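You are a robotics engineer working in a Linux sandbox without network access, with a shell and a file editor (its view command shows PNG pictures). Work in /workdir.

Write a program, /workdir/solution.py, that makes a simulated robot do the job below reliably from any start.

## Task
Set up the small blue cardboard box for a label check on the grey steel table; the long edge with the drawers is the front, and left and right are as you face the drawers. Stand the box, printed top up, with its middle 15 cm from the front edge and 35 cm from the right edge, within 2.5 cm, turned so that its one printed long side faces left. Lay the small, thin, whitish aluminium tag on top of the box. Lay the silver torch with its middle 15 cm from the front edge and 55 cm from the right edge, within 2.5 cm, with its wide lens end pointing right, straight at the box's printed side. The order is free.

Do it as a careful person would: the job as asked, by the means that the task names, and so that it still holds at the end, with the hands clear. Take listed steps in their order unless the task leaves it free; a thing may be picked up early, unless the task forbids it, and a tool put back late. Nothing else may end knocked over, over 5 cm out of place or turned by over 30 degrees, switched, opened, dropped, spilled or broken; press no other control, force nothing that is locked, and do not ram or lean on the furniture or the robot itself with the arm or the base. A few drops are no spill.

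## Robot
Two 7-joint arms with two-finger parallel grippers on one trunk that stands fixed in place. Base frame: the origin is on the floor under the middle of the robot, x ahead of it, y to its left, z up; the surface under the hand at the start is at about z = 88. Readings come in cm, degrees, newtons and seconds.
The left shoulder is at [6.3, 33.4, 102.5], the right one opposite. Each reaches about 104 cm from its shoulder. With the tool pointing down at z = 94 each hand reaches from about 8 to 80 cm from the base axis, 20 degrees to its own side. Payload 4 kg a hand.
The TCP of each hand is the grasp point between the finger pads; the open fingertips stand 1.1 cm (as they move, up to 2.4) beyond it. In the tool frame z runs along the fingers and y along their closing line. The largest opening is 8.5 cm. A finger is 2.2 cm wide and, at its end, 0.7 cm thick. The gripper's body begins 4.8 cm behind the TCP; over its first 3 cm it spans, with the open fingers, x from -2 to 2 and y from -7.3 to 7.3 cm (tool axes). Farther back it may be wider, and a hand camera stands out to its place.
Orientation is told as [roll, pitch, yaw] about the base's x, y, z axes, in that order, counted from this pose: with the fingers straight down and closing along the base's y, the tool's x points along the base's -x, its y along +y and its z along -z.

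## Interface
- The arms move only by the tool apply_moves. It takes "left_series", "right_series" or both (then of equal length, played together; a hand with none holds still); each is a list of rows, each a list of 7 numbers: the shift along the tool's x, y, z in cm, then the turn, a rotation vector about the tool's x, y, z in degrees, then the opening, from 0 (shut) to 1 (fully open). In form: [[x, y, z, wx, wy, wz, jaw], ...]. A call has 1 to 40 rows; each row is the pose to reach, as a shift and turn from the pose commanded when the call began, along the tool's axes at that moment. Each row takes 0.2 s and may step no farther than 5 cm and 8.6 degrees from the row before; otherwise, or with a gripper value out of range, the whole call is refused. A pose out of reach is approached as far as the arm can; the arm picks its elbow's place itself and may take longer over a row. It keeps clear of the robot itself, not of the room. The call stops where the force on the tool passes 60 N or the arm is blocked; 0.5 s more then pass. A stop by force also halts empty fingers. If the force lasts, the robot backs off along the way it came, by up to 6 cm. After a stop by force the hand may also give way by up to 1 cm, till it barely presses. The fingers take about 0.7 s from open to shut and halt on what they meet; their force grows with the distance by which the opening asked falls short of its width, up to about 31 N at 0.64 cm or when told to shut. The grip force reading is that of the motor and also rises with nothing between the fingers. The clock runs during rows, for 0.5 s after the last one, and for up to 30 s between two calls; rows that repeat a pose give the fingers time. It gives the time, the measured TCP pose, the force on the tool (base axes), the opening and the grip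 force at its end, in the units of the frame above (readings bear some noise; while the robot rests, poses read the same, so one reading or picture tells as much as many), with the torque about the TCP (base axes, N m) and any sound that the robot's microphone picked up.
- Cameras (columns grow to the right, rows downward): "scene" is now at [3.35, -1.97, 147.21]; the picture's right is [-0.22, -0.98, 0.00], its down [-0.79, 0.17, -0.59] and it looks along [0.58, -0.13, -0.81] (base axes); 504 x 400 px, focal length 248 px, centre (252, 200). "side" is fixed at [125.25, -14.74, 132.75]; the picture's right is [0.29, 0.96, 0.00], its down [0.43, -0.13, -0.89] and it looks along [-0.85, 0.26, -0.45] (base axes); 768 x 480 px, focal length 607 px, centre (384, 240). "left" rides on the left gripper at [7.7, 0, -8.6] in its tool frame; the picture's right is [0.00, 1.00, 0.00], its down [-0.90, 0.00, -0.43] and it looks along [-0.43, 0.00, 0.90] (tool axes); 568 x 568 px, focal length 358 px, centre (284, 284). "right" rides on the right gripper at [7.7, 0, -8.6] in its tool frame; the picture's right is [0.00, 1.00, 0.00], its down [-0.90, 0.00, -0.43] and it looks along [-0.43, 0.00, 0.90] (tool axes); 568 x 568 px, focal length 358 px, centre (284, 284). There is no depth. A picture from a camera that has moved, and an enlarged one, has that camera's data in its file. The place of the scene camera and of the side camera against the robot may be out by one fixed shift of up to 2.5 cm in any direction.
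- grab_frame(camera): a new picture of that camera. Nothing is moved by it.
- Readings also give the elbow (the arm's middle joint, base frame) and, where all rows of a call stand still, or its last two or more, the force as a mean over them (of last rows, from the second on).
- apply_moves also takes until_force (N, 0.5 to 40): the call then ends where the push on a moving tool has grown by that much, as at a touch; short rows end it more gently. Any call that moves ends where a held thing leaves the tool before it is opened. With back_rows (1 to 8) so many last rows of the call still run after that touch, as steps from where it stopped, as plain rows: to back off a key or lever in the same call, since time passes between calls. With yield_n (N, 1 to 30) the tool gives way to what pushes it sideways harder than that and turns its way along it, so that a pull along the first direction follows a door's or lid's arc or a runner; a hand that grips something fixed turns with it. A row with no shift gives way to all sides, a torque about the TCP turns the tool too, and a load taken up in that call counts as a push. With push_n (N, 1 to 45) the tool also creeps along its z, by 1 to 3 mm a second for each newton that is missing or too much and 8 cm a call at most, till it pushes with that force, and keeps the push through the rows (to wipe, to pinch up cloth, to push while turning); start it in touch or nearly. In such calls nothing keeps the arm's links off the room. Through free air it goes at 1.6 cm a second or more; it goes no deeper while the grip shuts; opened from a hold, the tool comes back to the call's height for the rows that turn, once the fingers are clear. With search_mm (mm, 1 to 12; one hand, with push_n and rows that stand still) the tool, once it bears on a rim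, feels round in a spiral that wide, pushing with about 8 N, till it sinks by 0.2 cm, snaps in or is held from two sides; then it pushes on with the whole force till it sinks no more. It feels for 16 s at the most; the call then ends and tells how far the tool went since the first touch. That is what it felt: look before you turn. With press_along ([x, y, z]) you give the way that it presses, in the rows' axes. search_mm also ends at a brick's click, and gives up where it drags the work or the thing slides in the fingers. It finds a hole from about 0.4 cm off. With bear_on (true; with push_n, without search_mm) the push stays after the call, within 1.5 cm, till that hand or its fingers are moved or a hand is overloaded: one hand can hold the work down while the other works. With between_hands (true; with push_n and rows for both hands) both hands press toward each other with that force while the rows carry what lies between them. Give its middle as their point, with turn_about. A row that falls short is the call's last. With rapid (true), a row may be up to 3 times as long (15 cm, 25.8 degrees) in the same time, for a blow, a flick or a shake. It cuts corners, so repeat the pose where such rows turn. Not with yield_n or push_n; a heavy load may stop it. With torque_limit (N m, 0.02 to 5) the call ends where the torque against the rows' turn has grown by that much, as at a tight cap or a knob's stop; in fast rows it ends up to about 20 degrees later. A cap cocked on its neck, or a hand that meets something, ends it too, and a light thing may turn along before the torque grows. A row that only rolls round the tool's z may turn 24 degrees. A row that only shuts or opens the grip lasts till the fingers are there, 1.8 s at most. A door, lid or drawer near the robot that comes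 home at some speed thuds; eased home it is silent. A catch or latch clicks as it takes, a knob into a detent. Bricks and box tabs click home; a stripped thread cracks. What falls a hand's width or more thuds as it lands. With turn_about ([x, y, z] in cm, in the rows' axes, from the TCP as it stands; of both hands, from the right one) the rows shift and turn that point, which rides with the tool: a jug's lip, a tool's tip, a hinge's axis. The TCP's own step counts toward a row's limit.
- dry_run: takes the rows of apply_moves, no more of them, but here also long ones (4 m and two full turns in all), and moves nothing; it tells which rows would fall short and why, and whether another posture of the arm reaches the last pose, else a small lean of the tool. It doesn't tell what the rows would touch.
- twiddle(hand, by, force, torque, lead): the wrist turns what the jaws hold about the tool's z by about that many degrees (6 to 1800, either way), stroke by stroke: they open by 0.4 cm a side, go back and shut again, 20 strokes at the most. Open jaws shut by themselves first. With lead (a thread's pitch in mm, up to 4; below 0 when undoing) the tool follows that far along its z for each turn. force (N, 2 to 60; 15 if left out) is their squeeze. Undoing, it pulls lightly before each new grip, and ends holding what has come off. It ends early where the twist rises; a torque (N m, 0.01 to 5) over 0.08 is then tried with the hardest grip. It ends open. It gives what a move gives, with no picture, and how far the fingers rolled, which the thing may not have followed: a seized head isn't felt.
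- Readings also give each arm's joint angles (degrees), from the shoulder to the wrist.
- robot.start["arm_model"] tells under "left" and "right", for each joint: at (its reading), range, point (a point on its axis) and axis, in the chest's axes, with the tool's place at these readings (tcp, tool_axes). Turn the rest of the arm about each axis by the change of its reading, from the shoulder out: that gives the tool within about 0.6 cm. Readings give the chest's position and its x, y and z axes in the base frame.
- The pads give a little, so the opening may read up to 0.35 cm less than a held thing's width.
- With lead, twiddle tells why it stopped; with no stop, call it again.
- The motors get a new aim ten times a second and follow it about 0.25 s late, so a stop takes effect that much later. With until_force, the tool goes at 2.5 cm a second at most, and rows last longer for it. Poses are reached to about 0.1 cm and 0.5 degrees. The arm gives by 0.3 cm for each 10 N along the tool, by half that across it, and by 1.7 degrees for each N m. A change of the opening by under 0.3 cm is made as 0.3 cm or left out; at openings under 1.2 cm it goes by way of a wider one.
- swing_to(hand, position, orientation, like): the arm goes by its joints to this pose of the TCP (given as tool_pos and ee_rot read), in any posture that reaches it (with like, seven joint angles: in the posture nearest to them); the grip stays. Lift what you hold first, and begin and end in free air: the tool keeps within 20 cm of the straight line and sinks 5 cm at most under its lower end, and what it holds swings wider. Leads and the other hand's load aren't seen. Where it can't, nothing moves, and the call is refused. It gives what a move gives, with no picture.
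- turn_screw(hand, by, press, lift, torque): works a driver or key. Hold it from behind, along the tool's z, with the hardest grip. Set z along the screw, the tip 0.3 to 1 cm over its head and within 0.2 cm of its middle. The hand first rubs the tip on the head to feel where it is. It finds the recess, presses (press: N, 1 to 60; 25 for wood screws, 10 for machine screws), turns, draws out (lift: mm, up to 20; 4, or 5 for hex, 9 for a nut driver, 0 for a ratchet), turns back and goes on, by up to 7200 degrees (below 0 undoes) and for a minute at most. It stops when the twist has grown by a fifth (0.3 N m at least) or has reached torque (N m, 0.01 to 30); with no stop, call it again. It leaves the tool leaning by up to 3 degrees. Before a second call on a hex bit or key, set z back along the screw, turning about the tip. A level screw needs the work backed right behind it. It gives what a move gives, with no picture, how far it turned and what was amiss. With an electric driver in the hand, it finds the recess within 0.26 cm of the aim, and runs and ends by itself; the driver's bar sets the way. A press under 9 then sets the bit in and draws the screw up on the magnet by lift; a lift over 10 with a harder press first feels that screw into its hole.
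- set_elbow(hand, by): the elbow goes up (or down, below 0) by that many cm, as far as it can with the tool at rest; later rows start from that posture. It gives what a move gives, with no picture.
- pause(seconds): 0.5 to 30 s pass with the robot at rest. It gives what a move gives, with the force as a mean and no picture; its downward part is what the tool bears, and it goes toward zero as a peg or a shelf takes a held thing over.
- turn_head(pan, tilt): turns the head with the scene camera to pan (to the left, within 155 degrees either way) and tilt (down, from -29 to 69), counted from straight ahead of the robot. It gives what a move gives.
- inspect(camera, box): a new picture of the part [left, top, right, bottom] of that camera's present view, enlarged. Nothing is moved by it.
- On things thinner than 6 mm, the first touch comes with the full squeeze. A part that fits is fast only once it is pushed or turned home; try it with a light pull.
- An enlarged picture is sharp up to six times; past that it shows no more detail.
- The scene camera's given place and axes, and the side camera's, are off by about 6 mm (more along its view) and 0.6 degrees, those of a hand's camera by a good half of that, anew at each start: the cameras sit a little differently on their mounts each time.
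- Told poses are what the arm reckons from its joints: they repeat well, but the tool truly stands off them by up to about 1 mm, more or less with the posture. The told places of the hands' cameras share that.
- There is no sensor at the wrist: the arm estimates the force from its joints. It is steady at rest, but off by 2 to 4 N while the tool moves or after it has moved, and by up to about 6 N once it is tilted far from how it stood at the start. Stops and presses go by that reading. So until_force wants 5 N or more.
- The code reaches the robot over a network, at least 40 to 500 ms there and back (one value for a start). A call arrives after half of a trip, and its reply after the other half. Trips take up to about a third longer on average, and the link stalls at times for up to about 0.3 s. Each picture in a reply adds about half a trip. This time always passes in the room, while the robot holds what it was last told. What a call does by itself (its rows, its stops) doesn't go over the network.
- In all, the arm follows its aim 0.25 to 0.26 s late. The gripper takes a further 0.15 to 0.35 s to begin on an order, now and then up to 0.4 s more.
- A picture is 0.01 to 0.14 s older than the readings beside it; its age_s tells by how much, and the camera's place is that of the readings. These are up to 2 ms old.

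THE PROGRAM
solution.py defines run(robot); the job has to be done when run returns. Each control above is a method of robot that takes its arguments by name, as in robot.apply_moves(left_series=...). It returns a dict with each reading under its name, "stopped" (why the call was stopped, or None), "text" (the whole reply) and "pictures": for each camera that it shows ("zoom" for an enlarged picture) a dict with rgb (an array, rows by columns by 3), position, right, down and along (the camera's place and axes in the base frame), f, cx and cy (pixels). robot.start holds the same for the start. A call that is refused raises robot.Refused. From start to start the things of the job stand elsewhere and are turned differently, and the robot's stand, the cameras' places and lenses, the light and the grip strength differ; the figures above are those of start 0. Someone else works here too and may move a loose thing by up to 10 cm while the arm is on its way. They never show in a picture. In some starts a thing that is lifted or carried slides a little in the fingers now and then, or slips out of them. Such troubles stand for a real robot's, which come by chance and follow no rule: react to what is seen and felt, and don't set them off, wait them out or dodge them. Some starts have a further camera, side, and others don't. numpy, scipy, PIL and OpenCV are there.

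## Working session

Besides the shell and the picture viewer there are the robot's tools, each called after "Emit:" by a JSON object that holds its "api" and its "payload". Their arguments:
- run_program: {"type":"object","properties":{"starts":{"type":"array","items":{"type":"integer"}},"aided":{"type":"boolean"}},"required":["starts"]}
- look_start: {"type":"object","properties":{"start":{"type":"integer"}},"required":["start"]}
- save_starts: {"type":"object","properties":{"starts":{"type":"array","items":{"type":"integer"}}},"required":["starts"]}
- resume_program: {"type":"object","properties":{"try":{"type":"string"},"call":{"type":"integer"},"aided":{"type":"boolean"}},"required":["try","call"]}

Start 0 reads:
t: 0.0
left_tool_pos: [34.9, 14.07, 118.4]
left_ee_rot: [0.0, 0.0, 0.0]
left_ft_force: [0.0, 0.0, 0.0]
left_moment: [0.0, 0.0, 0.0]
left_opening: 8.53
left_finger_force: 0.2
left_joint angles: [34.7, 4.7, 1.9, 76.3, -0.2, 99.0, 147.1]
left_elbow: [9.22, 31.5, 144.41]
right_tool_pos: [43.94, -13.71, 108.05]
right_ee_rot: [0.1, -0.1, 0.0]
right_ft_force: [0.0, 0.0, 0.0]
right_moment: [0.0, 0.0, 0.0]
right_opening: 8.53
right_finger_force: 0.0
right_joint angles: [-0.4, 19.8, -39.4, 80.7, 12.5, 83.8, 141.4]
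right_elbow: [19.91, -33.8, 142.19]
chest position: [-0.01, -0.02, 102.49]
chest axes: [[1.0, 0.0002, 0.0], [-0.0002, 1.0, 0.0], [0.0, 0.0, 1.0]]
head pan, tilt: [-12.5, 53.8]
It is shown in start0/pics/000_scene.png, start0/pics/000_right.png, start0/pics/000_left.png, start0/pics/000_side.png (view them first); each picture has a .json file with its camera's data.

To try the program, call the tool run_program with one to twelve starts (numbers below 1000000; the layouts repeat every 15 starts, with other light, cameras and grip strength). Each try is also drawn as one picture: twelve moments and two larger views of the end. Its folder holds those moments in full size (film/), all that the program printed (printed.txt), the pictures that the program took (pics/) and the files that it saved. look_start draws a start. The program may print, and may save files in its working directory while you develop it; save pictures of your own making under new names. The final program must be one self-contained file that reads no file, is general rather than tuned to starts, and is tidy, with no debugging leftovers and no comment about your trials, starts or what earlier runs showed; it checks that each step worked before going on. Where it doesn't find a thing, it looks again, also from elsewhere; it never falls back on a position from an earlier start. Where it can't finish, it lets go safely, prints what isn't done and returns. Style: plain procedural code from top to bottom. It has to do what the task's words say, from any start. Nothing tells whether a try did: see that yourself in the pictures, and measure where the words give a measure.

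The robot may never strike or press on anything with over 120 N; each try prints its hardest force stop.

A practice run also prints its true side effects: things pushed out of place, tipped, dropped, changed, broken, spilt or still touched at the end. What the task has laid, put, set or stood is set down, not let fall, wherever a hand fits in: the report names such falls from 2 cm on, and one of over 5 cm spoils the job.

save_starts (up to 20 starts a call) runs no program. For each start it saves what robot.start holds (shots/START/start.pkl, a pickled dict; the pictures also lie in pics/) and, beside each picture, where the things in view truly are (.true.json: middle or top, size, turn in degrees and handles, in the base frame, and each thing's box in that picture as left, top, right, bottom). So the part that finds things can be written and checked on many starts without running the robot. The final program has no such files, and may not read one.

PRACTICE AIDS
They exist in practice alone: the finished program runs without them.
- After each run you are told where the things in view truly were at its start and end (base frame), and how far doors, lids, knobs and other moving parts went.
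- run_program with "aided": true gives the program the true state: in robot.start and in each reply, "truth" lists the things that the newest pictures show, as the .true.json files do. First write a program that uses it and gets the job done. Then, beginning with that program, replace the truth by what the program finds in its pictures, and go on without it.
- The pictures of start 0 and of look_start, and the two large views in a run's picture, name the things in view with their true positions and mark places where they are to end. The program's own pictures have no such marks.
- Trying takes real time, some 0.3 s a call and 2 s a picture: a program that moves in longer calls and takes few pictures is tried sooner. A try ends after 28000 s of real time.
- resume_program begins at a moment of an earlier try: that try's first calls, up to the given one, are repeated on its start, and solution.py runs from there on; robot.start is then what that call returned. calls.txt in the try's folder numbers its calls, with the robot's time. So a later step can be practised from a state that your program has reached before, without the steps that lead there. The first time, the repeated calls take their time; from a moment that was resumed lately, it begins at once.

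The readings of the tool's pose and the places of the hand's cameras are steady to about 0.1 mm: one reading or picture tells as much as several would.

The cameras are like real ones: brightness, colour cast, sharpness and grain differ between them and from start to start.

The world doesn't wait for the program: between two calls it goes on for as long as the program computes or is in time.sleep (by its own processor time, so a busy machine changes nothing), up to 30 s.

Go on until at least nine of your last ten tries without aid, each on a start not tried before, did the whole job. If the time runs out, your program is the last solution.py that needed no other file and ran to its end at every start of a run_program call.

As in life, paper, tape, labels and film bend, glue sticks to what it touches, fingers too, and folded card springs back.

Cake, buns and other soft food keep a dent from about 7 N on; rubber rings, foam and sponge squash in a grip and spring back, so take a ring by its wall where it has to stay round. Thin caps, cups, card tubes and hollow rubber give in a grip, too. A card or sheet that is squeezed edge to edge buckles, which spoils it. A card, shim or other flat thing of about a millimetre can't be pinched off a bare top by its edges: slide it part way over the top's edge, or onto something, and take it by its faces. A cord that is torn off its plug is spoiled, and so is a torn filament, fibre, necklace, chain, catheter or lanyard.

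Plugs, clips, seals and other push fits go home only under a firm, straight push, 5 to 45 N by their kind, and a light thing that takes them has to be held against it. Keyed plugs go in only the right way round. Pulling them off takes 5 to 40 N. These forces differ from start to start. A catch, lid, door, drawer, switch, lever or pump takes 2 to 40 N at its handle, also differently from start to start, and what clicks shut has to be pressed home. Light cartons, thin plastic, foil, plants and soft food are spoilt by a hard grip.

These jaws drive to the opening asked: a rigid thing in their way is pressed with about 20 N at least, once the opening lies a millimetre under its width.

```bash
cd /workdir; ls -laR . | head -60; cat start0/pics/*.json; nproc; free -g; python3 -c "import numpy, scipy, cv2, PIL, sys; print(sys.version, numpy.__version__, scipy.__version__, cv2.__version__)"
```

```text
.:
total 16
drwxr-xr-x  4 agent agent 4096 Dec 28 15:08 .
drwxr-xr-x 22 root  root  4096 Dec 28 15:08 ..
drwxr-xr-x  2 agent agent 4096 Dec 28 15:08 pics
drwxr-xr-x  3 agent agent 4096 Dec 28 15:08 start0

./pics:
total 8
drwxr-xr-x 2 agent agent 4096 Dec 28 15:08 .
drwxr-xr-x 4 agent agent 4096 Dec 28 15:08 ..

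./start0:
total 12
drwxr-xr-x 3 agent agent 4096 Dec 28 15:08 .
drwxr-xr-x 4 agent agent 4096 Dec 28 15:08 ..
drwxr-xr-x 2 agent agent 4096 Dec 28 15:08 pics

./start0/pics:
total 1536
drwxr-xr-x 2 agent agent   4096 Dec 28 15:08 .
drwxr-xr-x 3 agent agent   4096 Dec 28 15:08 ..
-rw-r--r-- 1 agent agent    191 Jan  1  1970 000_left.json
-rw-r--r-- 1 agent agent 421078 Jan  1  1970 000_left.png
-rw-r--r-- 1 agent agent    194 Jan  1  1970 000_right.json
-rw-r--r-- 1 agent agent 386623 Jan  1  1970 000_right.png
-rw-r--r-- 1 agent agent    196 Jan  1  1970 000_scene.json
-rw-r--r-- 1 agent agent 269023 Jan  1  1970 000_scene.png
-rw-r--r-- 1 agent agent    197 Jan  1  1970 000_side.json
-rw-r--r-- 1 agent agent 464174 Jan  1  1970 000_side.png
{"position": [27.21, 14.04, 127.06], "right": [0.0013, 1.0, 0.0012], "down": [0.903, -0.0017, 0.4297], "along": [0.4297, 0.0005, -0.903], "f": 358.2, "cx": 284.0, "cy": 284.0, "age_s": 0.047}{"position": [36.27, -13.66, 116.63], "right": [0.0023, 1.0, 0.0027], "down": [0.9026, -0.0033, 0.4305], "along": [0.4305, 0.0015, -0.9026], "f": 358.2, "cx": 284.0, "cy": 284.0, "age_s": 0.022}{"position": [3.35, -1.97, 147.21], "right": [-0.2156, -0.9765, 0.0], "down": [-0.7876, 0.1739, -0.5911], "along": [0.5772, -0.1274, -0.8066], "f": 248.4, "cx": 252.0, "cy": 200.0, "age_s": 0.048}{"position": [125.25, -14.74, 132.75], "right": [0.2905, 0.9569, 0.0], "down": [0.4301, -0.1306, -0.8933], "along": [-0.8547, 0.2595, -0.4495], "f": 607.2, "cx": 384.0, "cy": 240.0, "age_s": 0.039}2
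               total        used        free      shared  buff/cache   available
Mem:               3           0           3           0           0           3
Swap:              0           0           0
3.13.15 (main, Aug  5 2026, 12:25:43) [GCC 15.3.0] 2.3.5 1.16.1 4.12.0
```

View /workdir/start0/pics/000_scene.png

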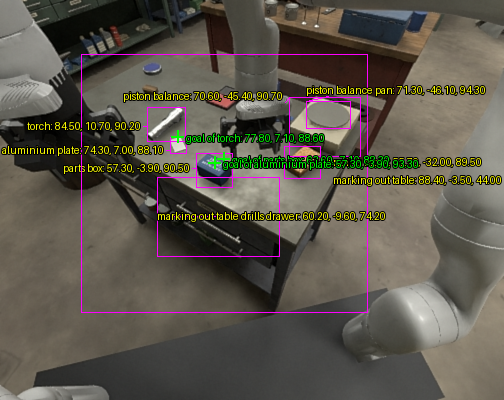

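View /workdir/start0/pics/000_right.png

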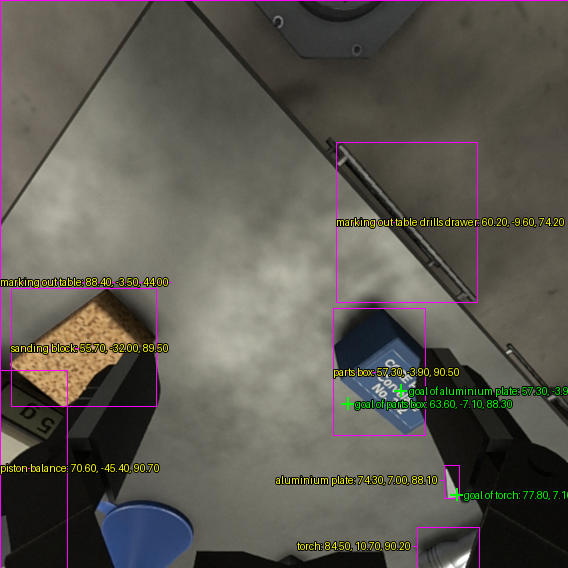

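View /workdir/start0/pics/000_left.png

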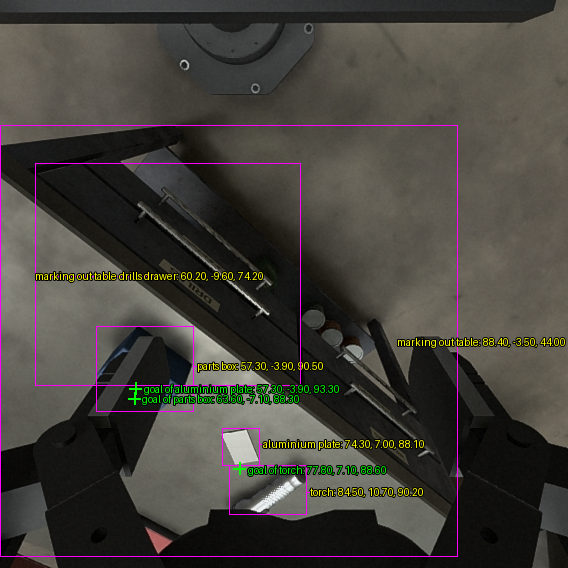

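View /workdir/start0/pics/000_side.png

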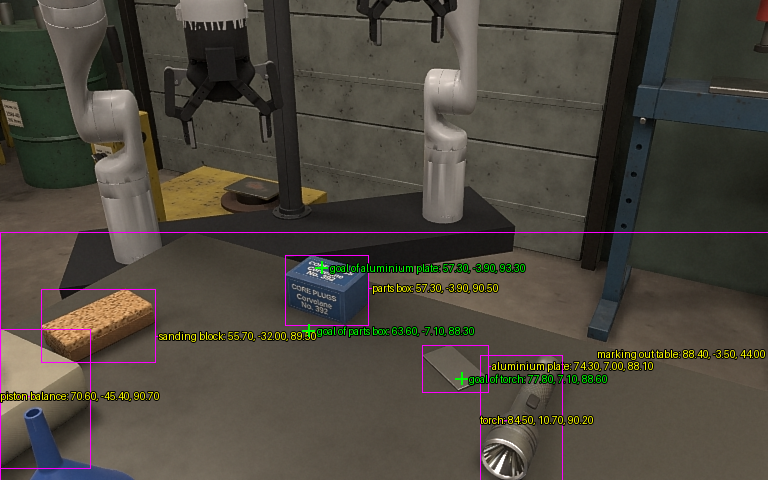

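Emit:
{"api": "save_starts", "payload": {"starts": [0,1,2,3,4,5,6,7,8,9,10,11,12,13,14]}}

```text
shots/0: start.pkl, pics/000_scene.true.json, pics/000_right.true.json, pics/000_left.true.json, pics/000_side.true.json
shots/1: start.pkl, pics/000_scene.true.json, pics/000_right.true.json, pics/000_left.true.json, pics/000_side.true.json
shots/2: start.pkl, pics/000_scene.true.json, pics/000_right.true.json, pics/000_left.true.json, pics/000_side.true.json
shots/3: start.pkl, pics/000_scene.true.json, pics/000_right.true.json, pics/000_left.true.json, pics/000_side.true.json
shots/4: start.pkl, pics/000_scene.true.json, pics/000_right.true.json, pics/000_left.true.json, pics/000_side.true.json
shots/5: start.pkl, pics/000_scene.true.json, pics/000_right.true.json, pics/000_left.true.json, pics/000_side.true.json
shots/6: start.pkl, pics/000_scene.true.json, pics/000_right.true.json, pics/000_left.true.json, pics/000_side.true.json
shots/7: start.pkl, pics/000_scene.true.json, pics/000_right.true.json, pics/000_left.true.json, pics/000_side.true.json
shots/8: start.pkl, pics/000_scene.true.json, pics/000_right.true.json, pics/000_left.true.json, pics/000_side.true.json
shots/9: start.pkl, pics/000_scene.true.json, pics/000_right.true.json, pics/000_left.true.json, pics/000_side.true.json
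shots/10: start.pkl, pics/000_scene.true.json, pics/000_right.true.json, pics/000_left.true.json, pics/000_side.true.json
shots/11: start.pkl, pics/000_scene.true.json, pics/000_right.true.json, pics/000_left.true.json, pics/000_side.true.json
shots/12: start.pkl, pics/000_scene.true.json, pics/000_right.true.json, pics/000_left.true.json, pics/000_side.true.json
shots/13: start.pkl, pics/000_scene.true.json, pics/000_right.true.json, pics/000_left.true.json, pics/000_side.true.json
shots/14: start.pkl, pics/000_scene.true.json, pics/000_right.true.json, pics/000_left.true.json, pics/000_side.true.json
```

```bash
cd /workdir; ls shots/0 shots/0/pics; cat shots/0/pics/000_scene.true.json; echo; python3 -c "
import pickle
s=pickle.load(open('shots/0/start.pkl','rb'))
for k,v in s.items():
    if k=='pictures':
        for c,p in v.items(): print(c,{a:(b if a!='rgb' else b.shape) for a,b in p.items()})
    else: print(repr(k),repr(v))
"
```

```text
shots/0:
pics
start.pkl

shots/0/pics:
000_left.json
000_left.png
000_left.true.json
000_right.json
000_right.png
000_right.true.json
000_scene.json
000_scene.png
000_scene.true.json
000_side.json
000_side.png
000_side.true.json
{"time_s": 0.0, "things": [{"name": "parts box", "centre": [57.3, -3.9, 90.5], "size": [9.0, 6.0, 5.0], "yaw": 45.0, "tilt": 0, "foot_top_z": [88.0, 93.0], "box": [196, 153, 232, 187]}, {"name": "marking out table", "centre": [88.4, -3.5, 44.0], "size": [110.0, 60.0, 88.0], "yaw": -135.0, "tilt": 0, "foot_top_z": [0.0, 88.0], "box": [81, 54, 367, 312]}, {"name": "aluminium plate", "centre": [74.3, 7.0, 88.1], "size": [7.0, 4.0, 0.3], "yaw": -166.0, "tilt": 0, "foot_top_z": [88.0, 88.3], "box": [170, 137, 186, 153]}, {"name": "torch", "centre": [84.5, 10.7, 90.2], "size": [16.7, 4.4, 4.4], "yaw": -45.0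, "tilt": 0, "foot_top_z": [88.0, 92.4], "handles": [[82.8, 12.3, 89.8]], "box": [147, 107, 185, 141]}, {"name": "sanding block", "centre": [55.7, -32.0, 89.5], "size": [11.0, 6.2, 3.0], "yaw": -55.0, "tilt": 0, "foot_top_z": [88.0, 91.0], "box": [284, 146, 320, 178]}, {"name": "marking out table drills drawer", "centre": [60.2, -9.6, 74.2], "handles": [[48.9, 1.7, 74.2]], "moves": "slides", "axis": [-0.71, 0.71, 0.0], "now": 0.0, "shut_open": [0.0, 28.8], "box": [157, 177, 279, 256]}, {"name": "piston balance pan", "centre": [71.3, -46.1, 94.3], "moves": "slides", "axis": [0.0, 0.0, -1.0], "now": 0.0, "shut_open": [-0.1, 0.4], "box": [306, 101, 350, 128]}, {"name": "piston balance", "centre": [70.6, -45.4, 90.7], "size": [18.0, 22.0, 5.5], "yaw": -135.0, "tilt": 0, "foot_top_z": [88.0, 93.5], "box": [289, 97, 360, 156]}]}
'stopped' None
'text' 't: 0.0\nleft_tool_pos: [34.9, 14.07, 118.4]\nleft_ee_rot: [0.0, 0.0, 0.0]\nleft_ft_force: [0.0, 0.0, 0.0]\nleft_moment: [0.0, 0.0, 0.0]\nleft_opening: 8.53\nleft_finger_force: 0.2\nleft_joint angles: [34.7, 4.7, 1.9, 76.3, -0.2, 99.0, 147.1]\nleft_elbow: [9.22, 31.5, 144.41]\nright_tool_pos: [43.94, -13.71, 108.05]\nright_ee_rot: [0.1, -0.1, 0.0]\nright_ft_force: [0.0, 0.0, 0.0]\nright_moment: [0.0, 0.0, 0.0]\nright_opening: 8.53\nright_finger_force: 0.0\nright_joint angles: [-0.4, 19.8, -39.4, 80.7, 12.5, 83.8, 141.4]\nright_elbow: [19.91, -33.8, 142.19]\nchest position: [-0.01, -0.02, 102.49]\nchest axes: [[1.0, 0.0002, 0.0], [-0.0002, 1.0, 0.0], [0.0, 0.0, 1.0]]\nhead pan, tilt: [-12.5, 53.8]'
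't' 0.0
'left_tool_pos' [34.9, 14.07, 118.4]
'left_ee_rot' [0.0, 0.0, 0.0]
'left_ft_force' [0.0, 0.0, 0.0]
'left_moment' [0.0, 0.0, 0.0]
'left_opening' 8.53
'left_finger_force' 0.2
'left_joint angles' [34.7, 4.7, 1.9, 76.3, -0.2, 99.0, 147.1]
'left_elbow' [9.22, 31.5, 144.41]
'right_tool_pos' [43.94, -13.71, 108.05]
'right_ee_rot' [0.1, -0.1, 0.0]
'right_ft_force' [0.0, 0.0, 0.0]
'right_moment' [0.0, 0.0, 0.0]
'right_opening' 8.53
'right_finger_force' 0.0
'right_joint angles' [-0.4, 19.8, -39.4, 80.7, 12.5, 83.8, 141.4]
'right_elbow' [19.91, -33.8, 142.19]
'chest position' [-0.01, -0.02, 102.49]
'chest axes' [[1.0, 0.0002, 0.0], [-0.0002, 1.0, 0.0], [0.0, 0.0, 1.0]]
'head pan, tilt' [-12.5, 53.8]
scene {'position': array([  3.35,  -1.97, 147.21]), 'right': array([-0.2156, -0.9765,  0.    ]), 'down': array([-0.7876,  0.1739, -0.5911]), 'along': array([ 0.5772, -0.1274, -0.8066]), 'f': 248.4, 'cx': 252.0, 'cy': 200.0, 'age_s': 0.048, 'rgb': (400, 504, 3)}
right {'position': array([ 36.27, -13.66, 116.63]), 'right': array([0.0023, 1.    , 0.0027]), 'down': array([ 0.9026, -0.0033,  0.4305]), 'along': array([ 0.4305,  0.0015, -0.9026]), 'f': 358.2, 'cx': 284.0, 'cy': 284.0, 'age_s': 0.022, 'rgb': (568, 568, 3)}
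left {'position': array([ 27.21,  14.04, 127.06]), 'right': array([0.0013, 1.    , 0.0012]), 'down': array([ 0.903 , -0.0017,  0.4297]), 'along': array([ 4.297e-01,  5.000e-04, -9.030e-01]), 'f': 358.2, 'cx': 284.0, 'cy': 284.0, 'age_s': 0.047, 'rgb': (568, 568, 3)}
side {'position': array([125.25, -14.74, 132.75]), 'right': array([0.2905, 0.9569, 0.    ]), 'down': array([ 0.4301, -0.1306, -0.8933]), 'along': array([-0.8547,  0.2595, -0.4495]), 'f': 607.2, 'cx': 384.0, 'cy': 240.0, 'age_s': 0.039, 'rgb': (480, 768, 3)}
'arm_model' {'left': {'at': [34.73, 4.73, 1.93, 76.26, -0.16, 99.0, 147.15], 'range': [[-175.0, 175.0], [-126.0, 126.0], [-175.0, 175.0], [2.0, 145.0], [-175.0, 175.0], [-117.0, 117.0], [-175.0, 175.0]], 'point': [[6.0, 33.0, -12.84], [6.31, 33.44, 0.0], [8.09, 32.98, 20.97], [9.17, 31.46, 41.93], [26.13, 19.76, 45.2], [34.91, 14.07, 46.86], [34.9, 14.06, 30.11]], 'axis': [[0.0, 0.0, -1.0], [0.5696, 0.8219, 0.0], [0.0677, -0.0469, 0.9966], [0.5417, 0.8406, 0.0028], [0.8299, -0.5354, 0.1568], [0.5421, 0.8403, 0.0], [0.0002, -0.0002, -1.0]], 'slides': [False, False, False, False, False, False, False], 'tcp': [34.91, 14.05, 15.91], 'tool_axes': [[-1.0, -0.0005, -0.0002], [-0.0005, 1.0, -0.0002], [0.0002, -0.0002, -1.0]]}, 'right': {'at': [-0.44, 19.81, -39.36, 80.71, 12.45, 83.78, 141.39], 'range': [[-175.0, 175.0], [-126.0, 126.0], [-175.0, 175.0], [2.0, 145.0], [-175.0, 175.0], [-117.0, 117.0], [-175.0, 175.0]], 'point': [[6.0, -33.0, -12.84], [6.0, -33.54, 0.0], [13.12, -34.23, 19.79], [19.88, -33.79, 39.72], [35.7, -20.37, 37.63], [43.92, -13.79, 36.5], [43.93, -13.75, 19.76]], 'axis': [[0.0, 0.0, 1.0], [0.0076, 1.0, 0.0], [-0.3389, 0.0026, -0.9408], [-0.5908, 0.7777, 0.215], [-0.7773, -0.62, 0.1068], [-0.6235, 0.7818, 0.0006], [-0.0009, -0.0014, 1.0]], 'slides':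 [False, False, False, False, False, False, False], 'tcp': [43.94, -13.73, 5.55], 'tool_axes': [[-1.0, 0.0007, -0.0009], [0.0007, 1.0, 0.0014], [0.0009, 0.0014, -1.0]]}}
```

```bash
cd /workdir; cat > lib_dev.py <<'E'
import pickle, json, glob, numpy as np, cv2
def load(s):
    st=pickle.load(open(f'/workdir/shots/{s}/start.pkl','rb'))
    T={}
    for f in glob.glob(f'/workdir/shots/{s}/pics/*.true.json'):
        for t in json.load(open(f))['things']: T[t['name']]=t
    return st,T
E
python3 -c "
from lib_dev import *
for s in range(15):
    st,T=load(s)
    print('==',s,list(st['pictures']),st['left_tool_pos'],st['right_tool_pos'],st['left_ee_rot'],st['right_ee_rot'],st['head pan, tilt'],st['chest position'], st['pictures']['scene']['f'],st['pictures']['left']['f'])
    tb=T['marking out table']; a=np.radians(tb['yaw']); ex=np.array([np.cos(a),np.sin(a)]); ey=np.array([-ex[1],ex[0]])
    for n,t in T.items():
        d=np.array(t['centre'][:2])-tb['centre'][:2]
        print('   ',n,t['centre'],t.get('size'),t.get('yaw'),t.get('tilt'),'tbl',np.round([55-d@ex,d@ey+30],1), None if 'yaw' not in t else (t['yaw']-tb['yaw']+180)%360-180)
"
```

```text
== 0 ['scene', 'right', 'left', 'side'] [34.9, 14.07, 118.4] [43.94, -13.71, 108.05] [0.0, 0.0, 0.0] [0.1, -0.1, 0.0] [-12.5, 53.8] [-0.01, -0.02, 102.49] 248.4 358.2
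    parts box [57.3, -3.9, 90.5] [9.0, 6.0, 5.0] 45.0 0 tbl [32.7  8.3] -180.0
    marking out table [88.4, -3.5, 44.0] [110.0, 60.0, 88.0] -135.0 0 tbl [55. 30.] 0.0
    aluminium plate [74.3, 7.0, 88.1] [7.0, 4.0, 0.3] -166.0 0 tbl [52.5 12.6] -31.0
    torch [84.5, 10.7, 90.2] [16.7, 4.4, 4.4] -45.0 0 tbl [62.3 17.2] 90.0
    sanding block [55.7, -32.0, 89.5] [11.0, 6.2, 3.0] -55.0 0 tbl [11.7 27. ] 80.0
    marking out table drills drawer [60.2, -9.6, 74.2] None None None tbl [30.7 14.4] None
    piston balance pan [71.3, -46.1, 94.3] None None None tbl [12.8 48. ] None
    piston balance [70.6, -45.4, 90.7] [18.0, 22.0, 5.5] -135.0 0 tbl [12.8 47. ] 0.0
== 1 ['scene', 'right', 'left', 'side'] [34.37, 15.3, 121.06] [43.12, -15.81, 114.87] [0.0, 0.0, 0.0] [0.0, 0.2, 0.0] [-11.5, 52.1] [0.01, 0.0, 102.48] 195.7 358.2
    parts box [62.2, -1.5, 90.5] [9.0, 6.0, 5.0] 45.0 0 tbl [42.9 10. ] -180.0
    marking out table [84.9, -7.1, 44.0] [110.0, 60.0, 88.0] -135.0 0 tbl [55. 30.] 0.0
    aluminium plate [65.9, 6.4, 88.1] [7.0, 4.0, 0.3] -80.0 0 tbl [51.1  7. ] 55.0
    torch [84.9, 9.9, 90.2] [16.7, 4.4, 4.4] -45.0 0 tbl [67. 18.] 90.0
    sanding block [53.7, -33.9, 89.5] [11.0, 6.2, 3.0] -55.0 0 tbl [14.  26.9] 80.0
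    marking out table drills drawer [56.6, -13.1, 74.2] None None None tbl [30.7 14.2] None
== 2 ['scene', 'right', 'left', 'side'] [36.45, 9.3, 114.01] [38.54, -25.17, 115.95] [0.0, 0.0, 0.0] [0.0, -0.1, 0.0] [2.9, 47.8] [0.02, -0.01, 102.47] 223.7 358.2
    parts box [46.0, -18.6, 90.5] [9.0, 6.0, 5.0] 45.0 0 tbl [19.4 10.6] -180.0
    marking out table [84.9, -7.1, 44.0] [110.0, 60.0, 88.0] -135.0 0 tbl [55. 30.] 0.0
    aluminium plate [65.1, 4.1, 88.1] [7.0, 4.0, 0.3] -143.0 0 tbl [48.9  8.1] -8.0
    torch [82.9, 7.4, 90.2] [16.7, 4.4, 4.4] -45.0 0 tbl [63.8 18.3] 90.0
    sanding block [53.7, -33.9, 89.5] [11.0, 6.2, 3.0] -55.0 0 tbl [14.  26.9] 80.0
    piston balance pan [69.3, -48.1, 94.3] None None None tbl [15. 48.] None
== 3 ['scene', 'right', 'left', 'side'] [43.48, 15.1, 108.61] [39.52, -23.58, 117.82] [0.0, 0.0, 0.1] [0.1, -0.1, -0.1] [-15.5, 52.0] [0.01, 0.01, 102.47] 197.5 358.2
    parts box [43.8, -12.5, 90.5] [9.0, 6.0, 5.0] 45.0 0 tbl [27.1  9.8] -180.0
    marking out table [77.8, -7.1, 44.0] [110.0, 60.0, 88.0] -135.0 0 tbl [55. 30.] 0.0
    aluminium plate [54.6, 3.5, 88.1] [7.0, 4.0, 0.3] -178.0 0 tbl [46.1  6.1] -43.0
    torch [74.9, 4.7, 90.2] [16.7, 4.4, 4.4] -45.0 0 tbl [61.3 19.6] 90.0
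    sanding block [45.3, -35.3, 89.5] [11.0, 6.2, 3.0] -55.0 0 tbl [12.1 27. ] 80.0
    piston balance pan [60.9, -49.4, 94.3] None None None tbl [13.1 48. ] None
    piston balance [60.2, -48.7, 90.7] [18.0, 22.0, 5.5] -135.0 0 tbl [13.1 47. ] 0.0
    marking out table drills drawer [49.6, -13.2, 74.2] None None None tbl [30.7 14.4] None
    funnel [73.6, -35.3, 94.2] [13.5, 11.5, 12.5] -135.0 0 tbl [32.1 47. ] 0.0
== 4 ['scene', 'right', 'left', 'side'] [35.34, 12.91, 118.01] [40.11, -22.5, 111.62] [0.0, 0.0, 0.0] [0.0, 0.0, 0.0] [-22.6, 42.9] [-0.01, -0.0, 102.47] 203.7 358.2
    parts box [42.9, -18.4, 90.5] [9.0, 6.0, 5.0] 45.0 0 tbl [17.3  8.3] -180.0
    marking out table [84.9, -7.1, 44.0] [110.0, 60.0, 88.0] -135.0 0 tbl [55. 30.] 0.0
    aluminium plate [66.7, 7.3, 88.1] [7.0, 4.0, 0.3] 84.0 0 tbl [52.3  6.9] -141.0
    torch [83.5, 9.0, 90.2] [16.7, 4.4, 4.4] -45.0 0 tbl [65.4 17.6] 90.0
    sanding block [49.6, -35.5, 89.5] [11.0, 6.2, 3.0] -55.0 0 tbl [10.  25.1] 80.0
    piston balance pan [65.2, -49.6, 94.3] None None None tbl [11.  46.1] None
    piston balance [64.5, -48.9, 90.7] [18.0, 22.0, 5.5] -135.0 0 tbl [11.  45.1] 0.0
    marking out table drills drawer [56.6, -13.1, 74.2] None None None tbl [30.7 14.2] None
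== 5 ['scene', 'right', 'left', 'side'] [34.77, 14.39, 116.72] [34.81, -14.37, 119.18] [0.0, 0.0, 0.0] [0.1, -0.1, 0.0] [-19.0, 48.3] [0.01, -0.0, 102.48] 248.4 358.2
    parts box [49.9, -15.3, 90.5] [9.0, 6.0, 5.0] 45.0 0 tbl [29.5 11.1] -180.0
    marking out table [81.3, -10.6, 44.0] [110.0, 60.0, 88.0] -135.0 0 tbl [55. 30.] 0.0
    aluminium plate [70.1, 0.5, 88.1] [7.0, 4.0, 0.3] 48.0 0 tbl [54.9 14.2] -177.0
    torch [79.8, 5.1, 90.2] [16.7, 4.4, 4.4] -45.0 0 tbl [65.  17.8] 90.0
    sanding block [50.5, -37.2, 89.5] [11.0, 6.2, 3.0] -55.0 0 tbl [14.4 27. ] 80.0
== 6 ['scene', 'right', 'left', 'side'] [42.8, 49.81, 110.87] [37.64, 0.21, 113.07] [0.1, 0.0, 0.0] [0.0, 0.0, 0.0] [22.3, 54.4] [0.01, 0.0, 102.49] 226.6 358.2
    parts box [32.9, 18.8, 90.5] [9.0, 6.0, 5.0] 90.0 0 tbl [23.8  7.9] -180.0
    marking out table [55.0, 50.0, 44.0] [110.0, 60.0, 88.0] -90.0 0 tbl [55. 30.] 0.0
    aluminium plate [37.8, 39.2, 88.1] [7.0, 4.0, 0.3] 158.0 0 tbl [44.2 12.8] -112.0
    torch [42.0, 59.5, 90.2] [16.7, 4.4, 4.4] 0.0 0 tbl [64.5 17. ] 90.0
    sanding block [52.0, 9.8, 89.5] [11.0, 6.2, 3.0] -10.0 0 tbl [14.8 27. ] 80.0
    ink pad [70.0, 50.0, 88.8] [11.0, 14.4, 1.6] -90.0 0 tbl [55. 45.] 0.0
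    felt dauber [55.0, 78.0, 89.9] [6.0, 3.5, 3.8] -80.0 0 tbl [83. 30.] 10.0
    funnel [72.0, 29.8, 94.2] [13.5, 11.5, 12.5] -90.0 0 tbl [34.8 47. ] 0.0
    piston balance pan [73.0, 10.8, 94.3] None None None tbl [15.8 48. ] None
    piston balance [72.0, 10.8, 90.7] [18.0, 22.0, 5.5] -90.0 0 tbl [15.8 47. ] 0.0
    marking out table drills drawer [39.4, 25.7, 74.2] None None None tbl [30.7 14.4] None
    marking out table vee blocks drawer [39.4, 74.2, 74.2] None None None tbl [79.2 14.4] None
== 7 ['scene', 'right', 'left', 'side'] [32.76, 18.61, 121.21] [44.37, -12.06, 113.09] [-0.1, -0.1, 0.0] [0.0, 0.0, 0.1] [-12.9, 55.7] [0.0, 0.01, 102.48] 203.5 358.2
    parts box [50.5, -7.9, 90.5] [9.0, 6.0, 5.0] 45.0 0 tbl [25.1 11.3] -180.0
    marking out table [84.9, 0.0, 44.0] [110.0, 60.0, 88.0] -135.0 0 tbl [55. 30.] 0.0
    aluminium plate [62.5, 15.7, 88.1] [7.0, 4.0, 0.3] 164.0 0 tbl [50.3  3.1] -61.0
    torch [81.6, 11.2, 90.2] [16.7, 4.4, 4.4] -45.0 0 tbl [60.6 19.7] 90.0
    sanding block [53.6, -27.0, 89.5] [11.0, 6.2, 3.0] -55.0 0 tbl [13.8 27. ] 80.0
    marking out table drills drawer [56.6, -6.1, 74.2] None None None tbl [30.7 14.3] None
    piston balance pan [69.2, -41.1, 94.3] None None None tbl [14.8 48. ] None
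    piston balance [68.5, -40.4, 90.7] [18.0, 22.0, 5.5] -135.0 0 tbl [14.8 47. ] 0.0
== 8 ['scene', 'right', 'left', 'side'] [29.7, 45.5, 118.45] [37.49, 2.97, 111.89] [0.0, 0.0, 0.0] [0.0, 0.0, 0.0] [31.7, 52.1] [0.01, -0.01, 102.47] 223.2 358.2
    parts box [33.6, 14.8, 90.5] [9.0, 6.0, 5.0] 90.0 0 tbl [19.8  8.6] -180.0
    marking out table [55.0, 50.0, 44.0] [110.0, 60.0, 88.0] -90.0 0 tbl [55. 30.] 0.0
    aluminium plate [39.6, 42.1, 88.1] [7.0, 4.0, 0.3] 44.0 0 tbl [47.1 14.6] 134.0
    torch [43.6, 59.8, 90.2] [16.7, 4.4, 4.4] 0.0 0 tbl [64.8 18.6] 90.0
    sanding block [50.7, 5.0, 89.5] [11.0, 6.2, 3.0] -10.0 0 tbl [10.  25.7] 80.0
    piston balance pan [71.7, 6.0, 94.3] None None None tbl [11.  46.7] None
    piston balance [70.7, 6.0, 90.7] [18.0, 22.0, 5.5] -90.0 0 tbl [11.  45.7] 0.0
    marking out table drills drawer [39.4, 25.7, 74.2] None None None tbl [30.7 14.4] None
== 9 ['scene', 'right', 'left', 'side'] [42.41, 17.79, 114.83] [43.93, -13.7, 108.02] [0.0, 0.0, 0.0] [0.1, -0.1, 0.1] [0.9, 52.0] [0.01, 0.01, 102.47] 237.8 358.2
    parts box [61.5, 0.3, 90.5] [9.0, 6.0, 5.0] 45.0 0 tbl [38.7  8.3] -180.0
    marking out table [88.4, -3.5, 44.0] [110.0, 60.0, 88.0] -135.0 0 tbl [55. 30.] 0.0
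    aluminium plate [74.8, 5.2, 88.1] [7.0, 4.0, 0.3] -26.0 0 tbl [51.5 14.2] 109.0
    torch [87.8, 13.0, 90.2] [16.7, 4.4, 4.4] -45.0 0 tbl [66.2 17.9] 90.0
    sanding block [53.0, -34.6, 89.5] [11.0, 6.2, 3.0] -55.0 0 tbl [ 8. 27.] 80.0
    marking out table drills drawer [60.2, -9.6, 74.2] None None None tbl [30.7 14.4] None
== 10 ['scene', 'right', 'left', 'side'] [36.82, 7.33, 116.98] [39.71, -23.11, 116.01] [0.0, 0.0, -0.1] [0.0, 0.0, 0.1] [-12.8, 51.8] [-0.0, -0.01, 102.47] 255.5 358.2
    parts box [37.2, -21.3, 90.5] [9.0, 6.0, 5.0] 45.0 0 tbl [16.3 11.3] -180.0
    marking out table [77.8, -7.1, 44.0] [110.0, 60.0, 88.0] -135.0 0 tbl [55. 30.] 0.0
    aluminium plate [52.5, 4.4, 88.1] [7.0, 4.0, 0.3] 4.0 0 tbl [45.2  4. ] 139.0
    torch [76.6, 10.0, 90.2] [16.7, 4.4, 4.4] -45.0 0 tbl [66.2 17.1] 90.0
    sanding block [45.0, -37.9, 89.5] [11.0, 6.2, 3.0] -55.0 0 tbl [10.  28.6] 80.0
    piston balance pan [60.5, -52.0, 94.3] None None None tbl [11.  49.5] None
    piston balance [59.8, -51.3, 90.7] [18.0, 22.0, 5.5] -135.0 0 tbl [11.  48.5] 0.0
    marking out table drills drawer [49.6, -13.1, 74.2] None None None tbl [30.8 14.3] None
    funnel [73.3, -37.9, 94.2] [13.5, 11.5, 12.5] -135.0 0 tbl [30.  48.6] 0.0
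== 11 ['scene', 'right', 'left', 'side'] [42.68, 17.07, 114.03] [42.54, -17.44, 110.66] [0.0, 0.0, 0.0] [0.0, 0.0, 0.0] [-10.6, 57.8] [0.0, -0.01, 102.5] 251.0 358.2
    parts box [57.5, 1.6, 90.5] [9.0, 6.0, 5.0] 45.0 0 tbl [41.8  9.6] -180.0
    marking out table [81.3, -3.5, 44.0] [110.0, 60.0, 88.0] -135.0 0 tbl [55. 30.] 0.0
    aluminium plate [68.9, 4.9, 88.1] [7.0, 4.0, 0.3] 94.0 0 tbl [52.2 15.3] -131.0
    torch [78.8, 12.5, 90.2] [16.7, 4.4, 4.4] -45.0 0 tbl [64.5 16.9] 90.0
    sanding block [49.4, -31.2, 89.5] [11.0, 6.2, 3.0] -55.0 0 tbl [12.9 27. ] 80.0
    marking out table drills drawer [53.1, -9.6, 74.2] None None None tbl [30.7 14.4] None
    piston balance pan [65.0, -45.3, 94.3] None None None tbl [13.9 48. ] None
    piston balance [64.3, -44.6, 90.7] [18.0, 22.0, 5.5] -135.0 0 tbl [13.9 47. ] 0.0
    funnel [77.7, -31.2, 94.2] [13.5, 11.5, 12.5] -135.0 0 tbl [32.9 47. ] 0.0
== 12 ['scene', 'right', 'left', 'side'] [36.08, 10.72, 119.41] [31.65, -20.37, 121.24] [0.0, 0.0, 0.1] [0.0, 0.1, 0.0] [-11.4, 49.1] [-0.01, 0.01, 102.47] 201.0 358.2
    parts box [44.9, -20.0, 90.5] [9.0, 6.0, 5.0] 45.0 0 tbl [17.6 10.8] -180.0
    marking out table [84.9, -7.1, 44.0] [110.0, 60.0, 88.0] -135.0 0 tbl [55. 30.] 0.0
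    aluminium plate [71.3, 7.7, 88.1] [7.0, 4.0, 0.3] -157.0 0 tbl [55.8  9.9] -22.0
    torch [83.0, 6.8, 90.2] [16.7, 4.4, 4.4] -45.0 0 tbl [63.5 18.8] 90.0
    sanding block [54.4, -33.3, 89.5] [11.0, 6.2, 3.0] -55.0 0 tbl [14.9 27. ] 80.0
== 13 ['scene', 'right', 'left', 'side'] [41.95, 18.77, 113.57] [35.62, -11.91, 117.82] [-0.1, 0.0, -0.1] [0.0, 0.2, 0.2] [-8.6, 57.2] [0.0, 0.0, 102.49] 207.3 358.2
    parts box [46.7, -1.3, 90.5] [9.0, 6.0, 5.0] 45.0 0 tbl [32.1  8.9] -180.0
    marking out table [77.8, 0.0, 44.0] [110.0, 60.0, 88.0] -135.0 0 tbl [55. 30.] 0.0
    aluminium plate [60.5, 2.4, 88.1] [7.0, 4.0, 0.3] -114.0 0 tbl [44.5 16.1] 21.0
    torch [75.2, 13.6, 90.2] [16.7, 4.4, 4.4] -45.0 0 tbl [62.8 18.5] 90.0
    sanding block [45.7, -27.9, 89.5] [11.0, 6.2, 3.0] -55.0 0 tbl [12.6 27. ] 80.0
== 14 ['scene', 'right', 'left', 'side'] [42.76, 16.83, 112.94] [34.76, -14.34, 119.14] [0.0, 0.0, 0.0] [0.0, 0.0, 0.2] [-17.7, 51.8] [-0.02, -0.02, 102.48] 256.3 358.2
    parts box [43.6, -15.5, 90.5] [9.0, 6.0, 5.0] 45.0 0 tbl [19.9 11.8] -180.0
    marking out table [81.3, -3.5, 44.0] [110.0, 60.0, 88.0] -135.0 0 tbl [55. 30.] 0.0
    aluminium plate [61.3, 5.6, 88.1] [7.0, 4.0, 0.3] 131.0 0 tbl [47.3  9.4] -94.0
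    torch [81.4, 14.7, 90.2] [16.7, 4.4, 4.4] -45.0 0 tbl [67.9 17.2] 90.0
    sanding block [50.2, -30.4, 89.5] [11.0, 6.2, 3.0] -55.0 0 tbl [14. 27.] 80.0
```

```bash
cd /workdir; python3 -c "
from lib_dev import *
ims=[load(s)[0]['pictures']['scene']['rgb'] for s in range(15)]
for k in range(2):
    a=ims[k*9:(k+1)*9]; a+= [np.zeros_like(a[0])]*(9-len(a))
    g=np.vstack([np.hstack(a[i*3:i*3+3]) for i in range(3)])
    cv2.imwrite(f'pics/sheet{k}.png',g[...,::-1])
"
```

```text
(no output)
```

View /workdir/pics/sheet0.png

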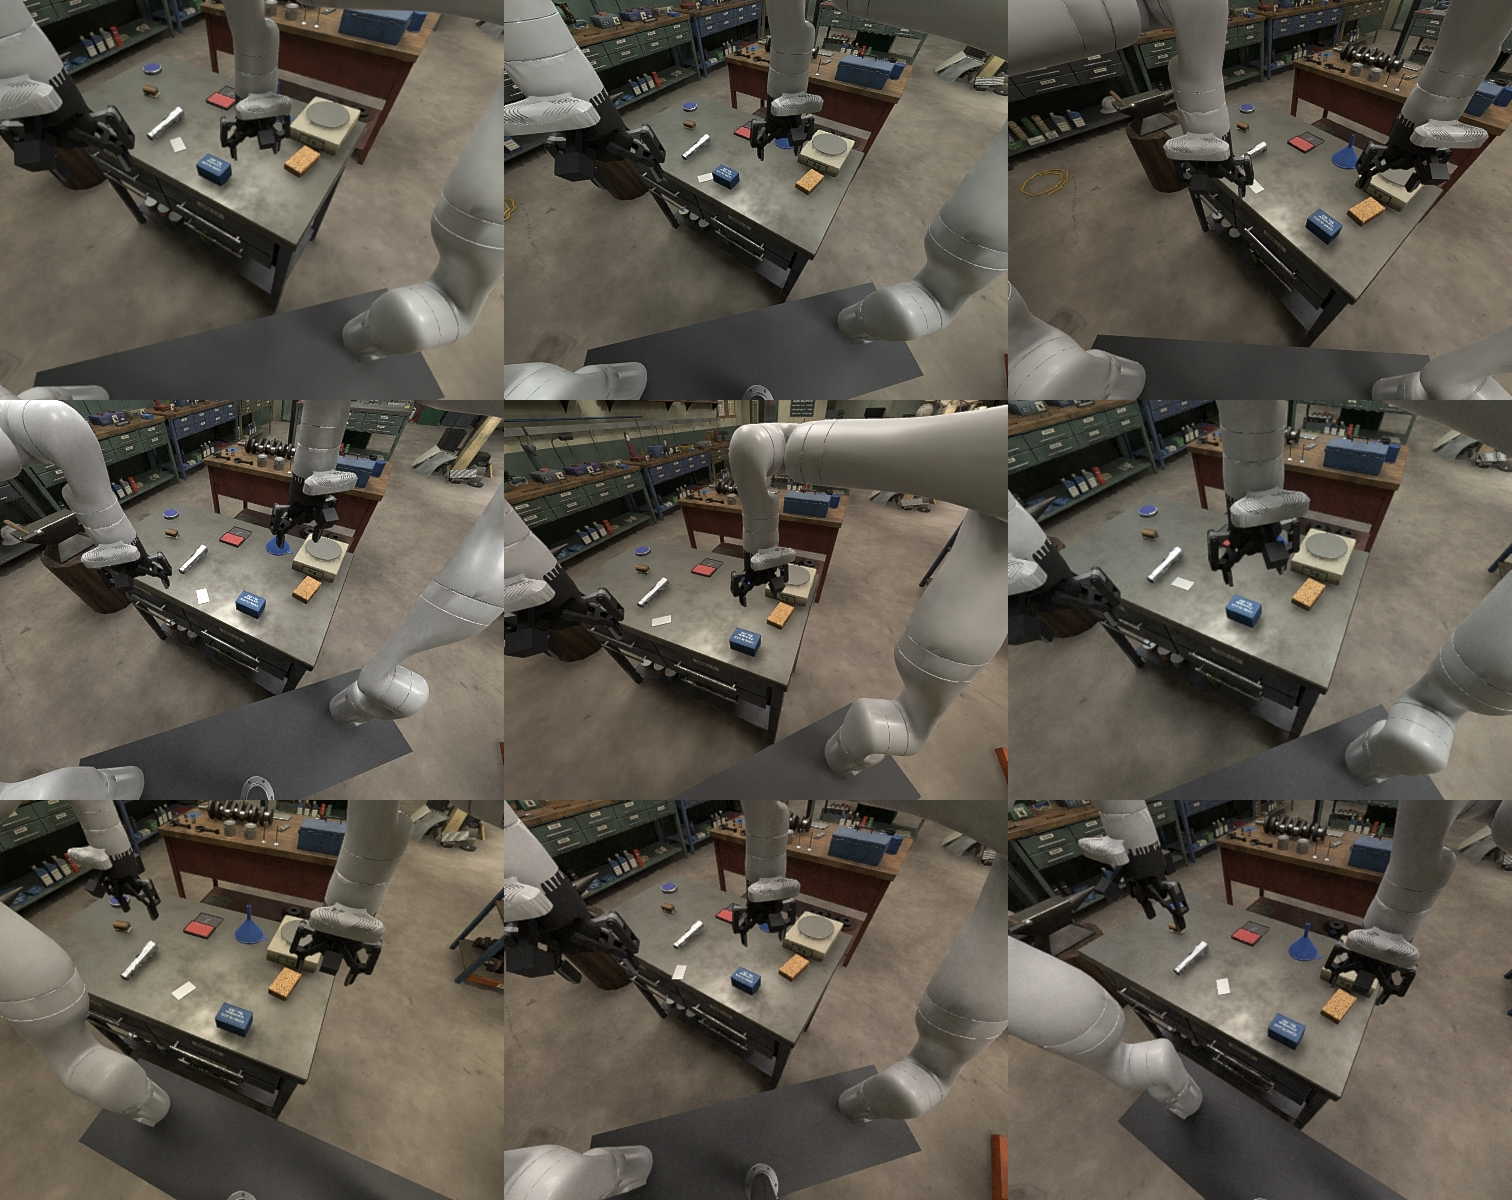

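View /workdir/pics/sheet1.png

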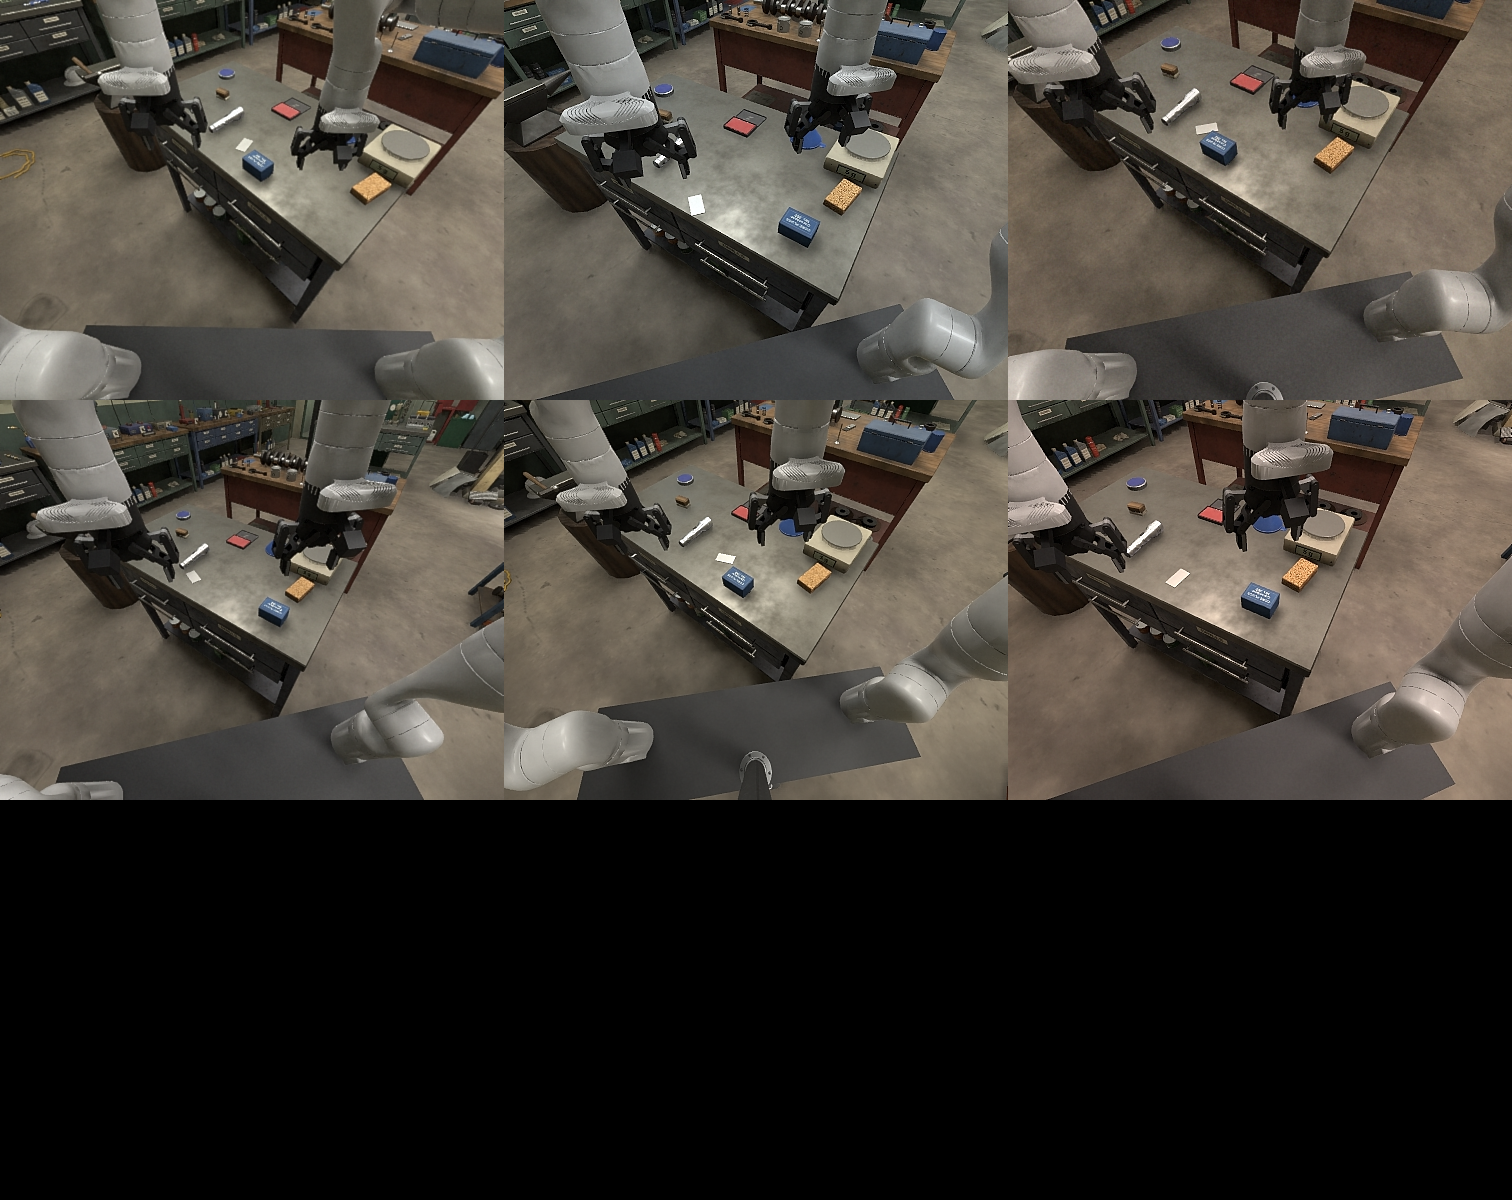

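```bash
cd /workdir; python3 -c "
from lib_dev import *
for cam in ['left','right','side']:
  ims=[load(s)[0]['pictures'][cam]['rgb'] for s in range(15)]
  ims=[cv2.resize(i,None,fx=0.66,fy=0.66,interpolation=cv2.INTER_AREA) for i in ims]
  ims=[cv2.resize(i,ims[0].shape[1::-1]) for i in ims]
  a=ims+[np.zeros_like(ims[0])]
  g=np.vstack([np.hstack(a[i*4:i*4+4]) for i in range(4)])
  cv2.imwrite(f'pics/sheet_{cam}.png',g[...,::-1])
"
```

```text
(no output)
```

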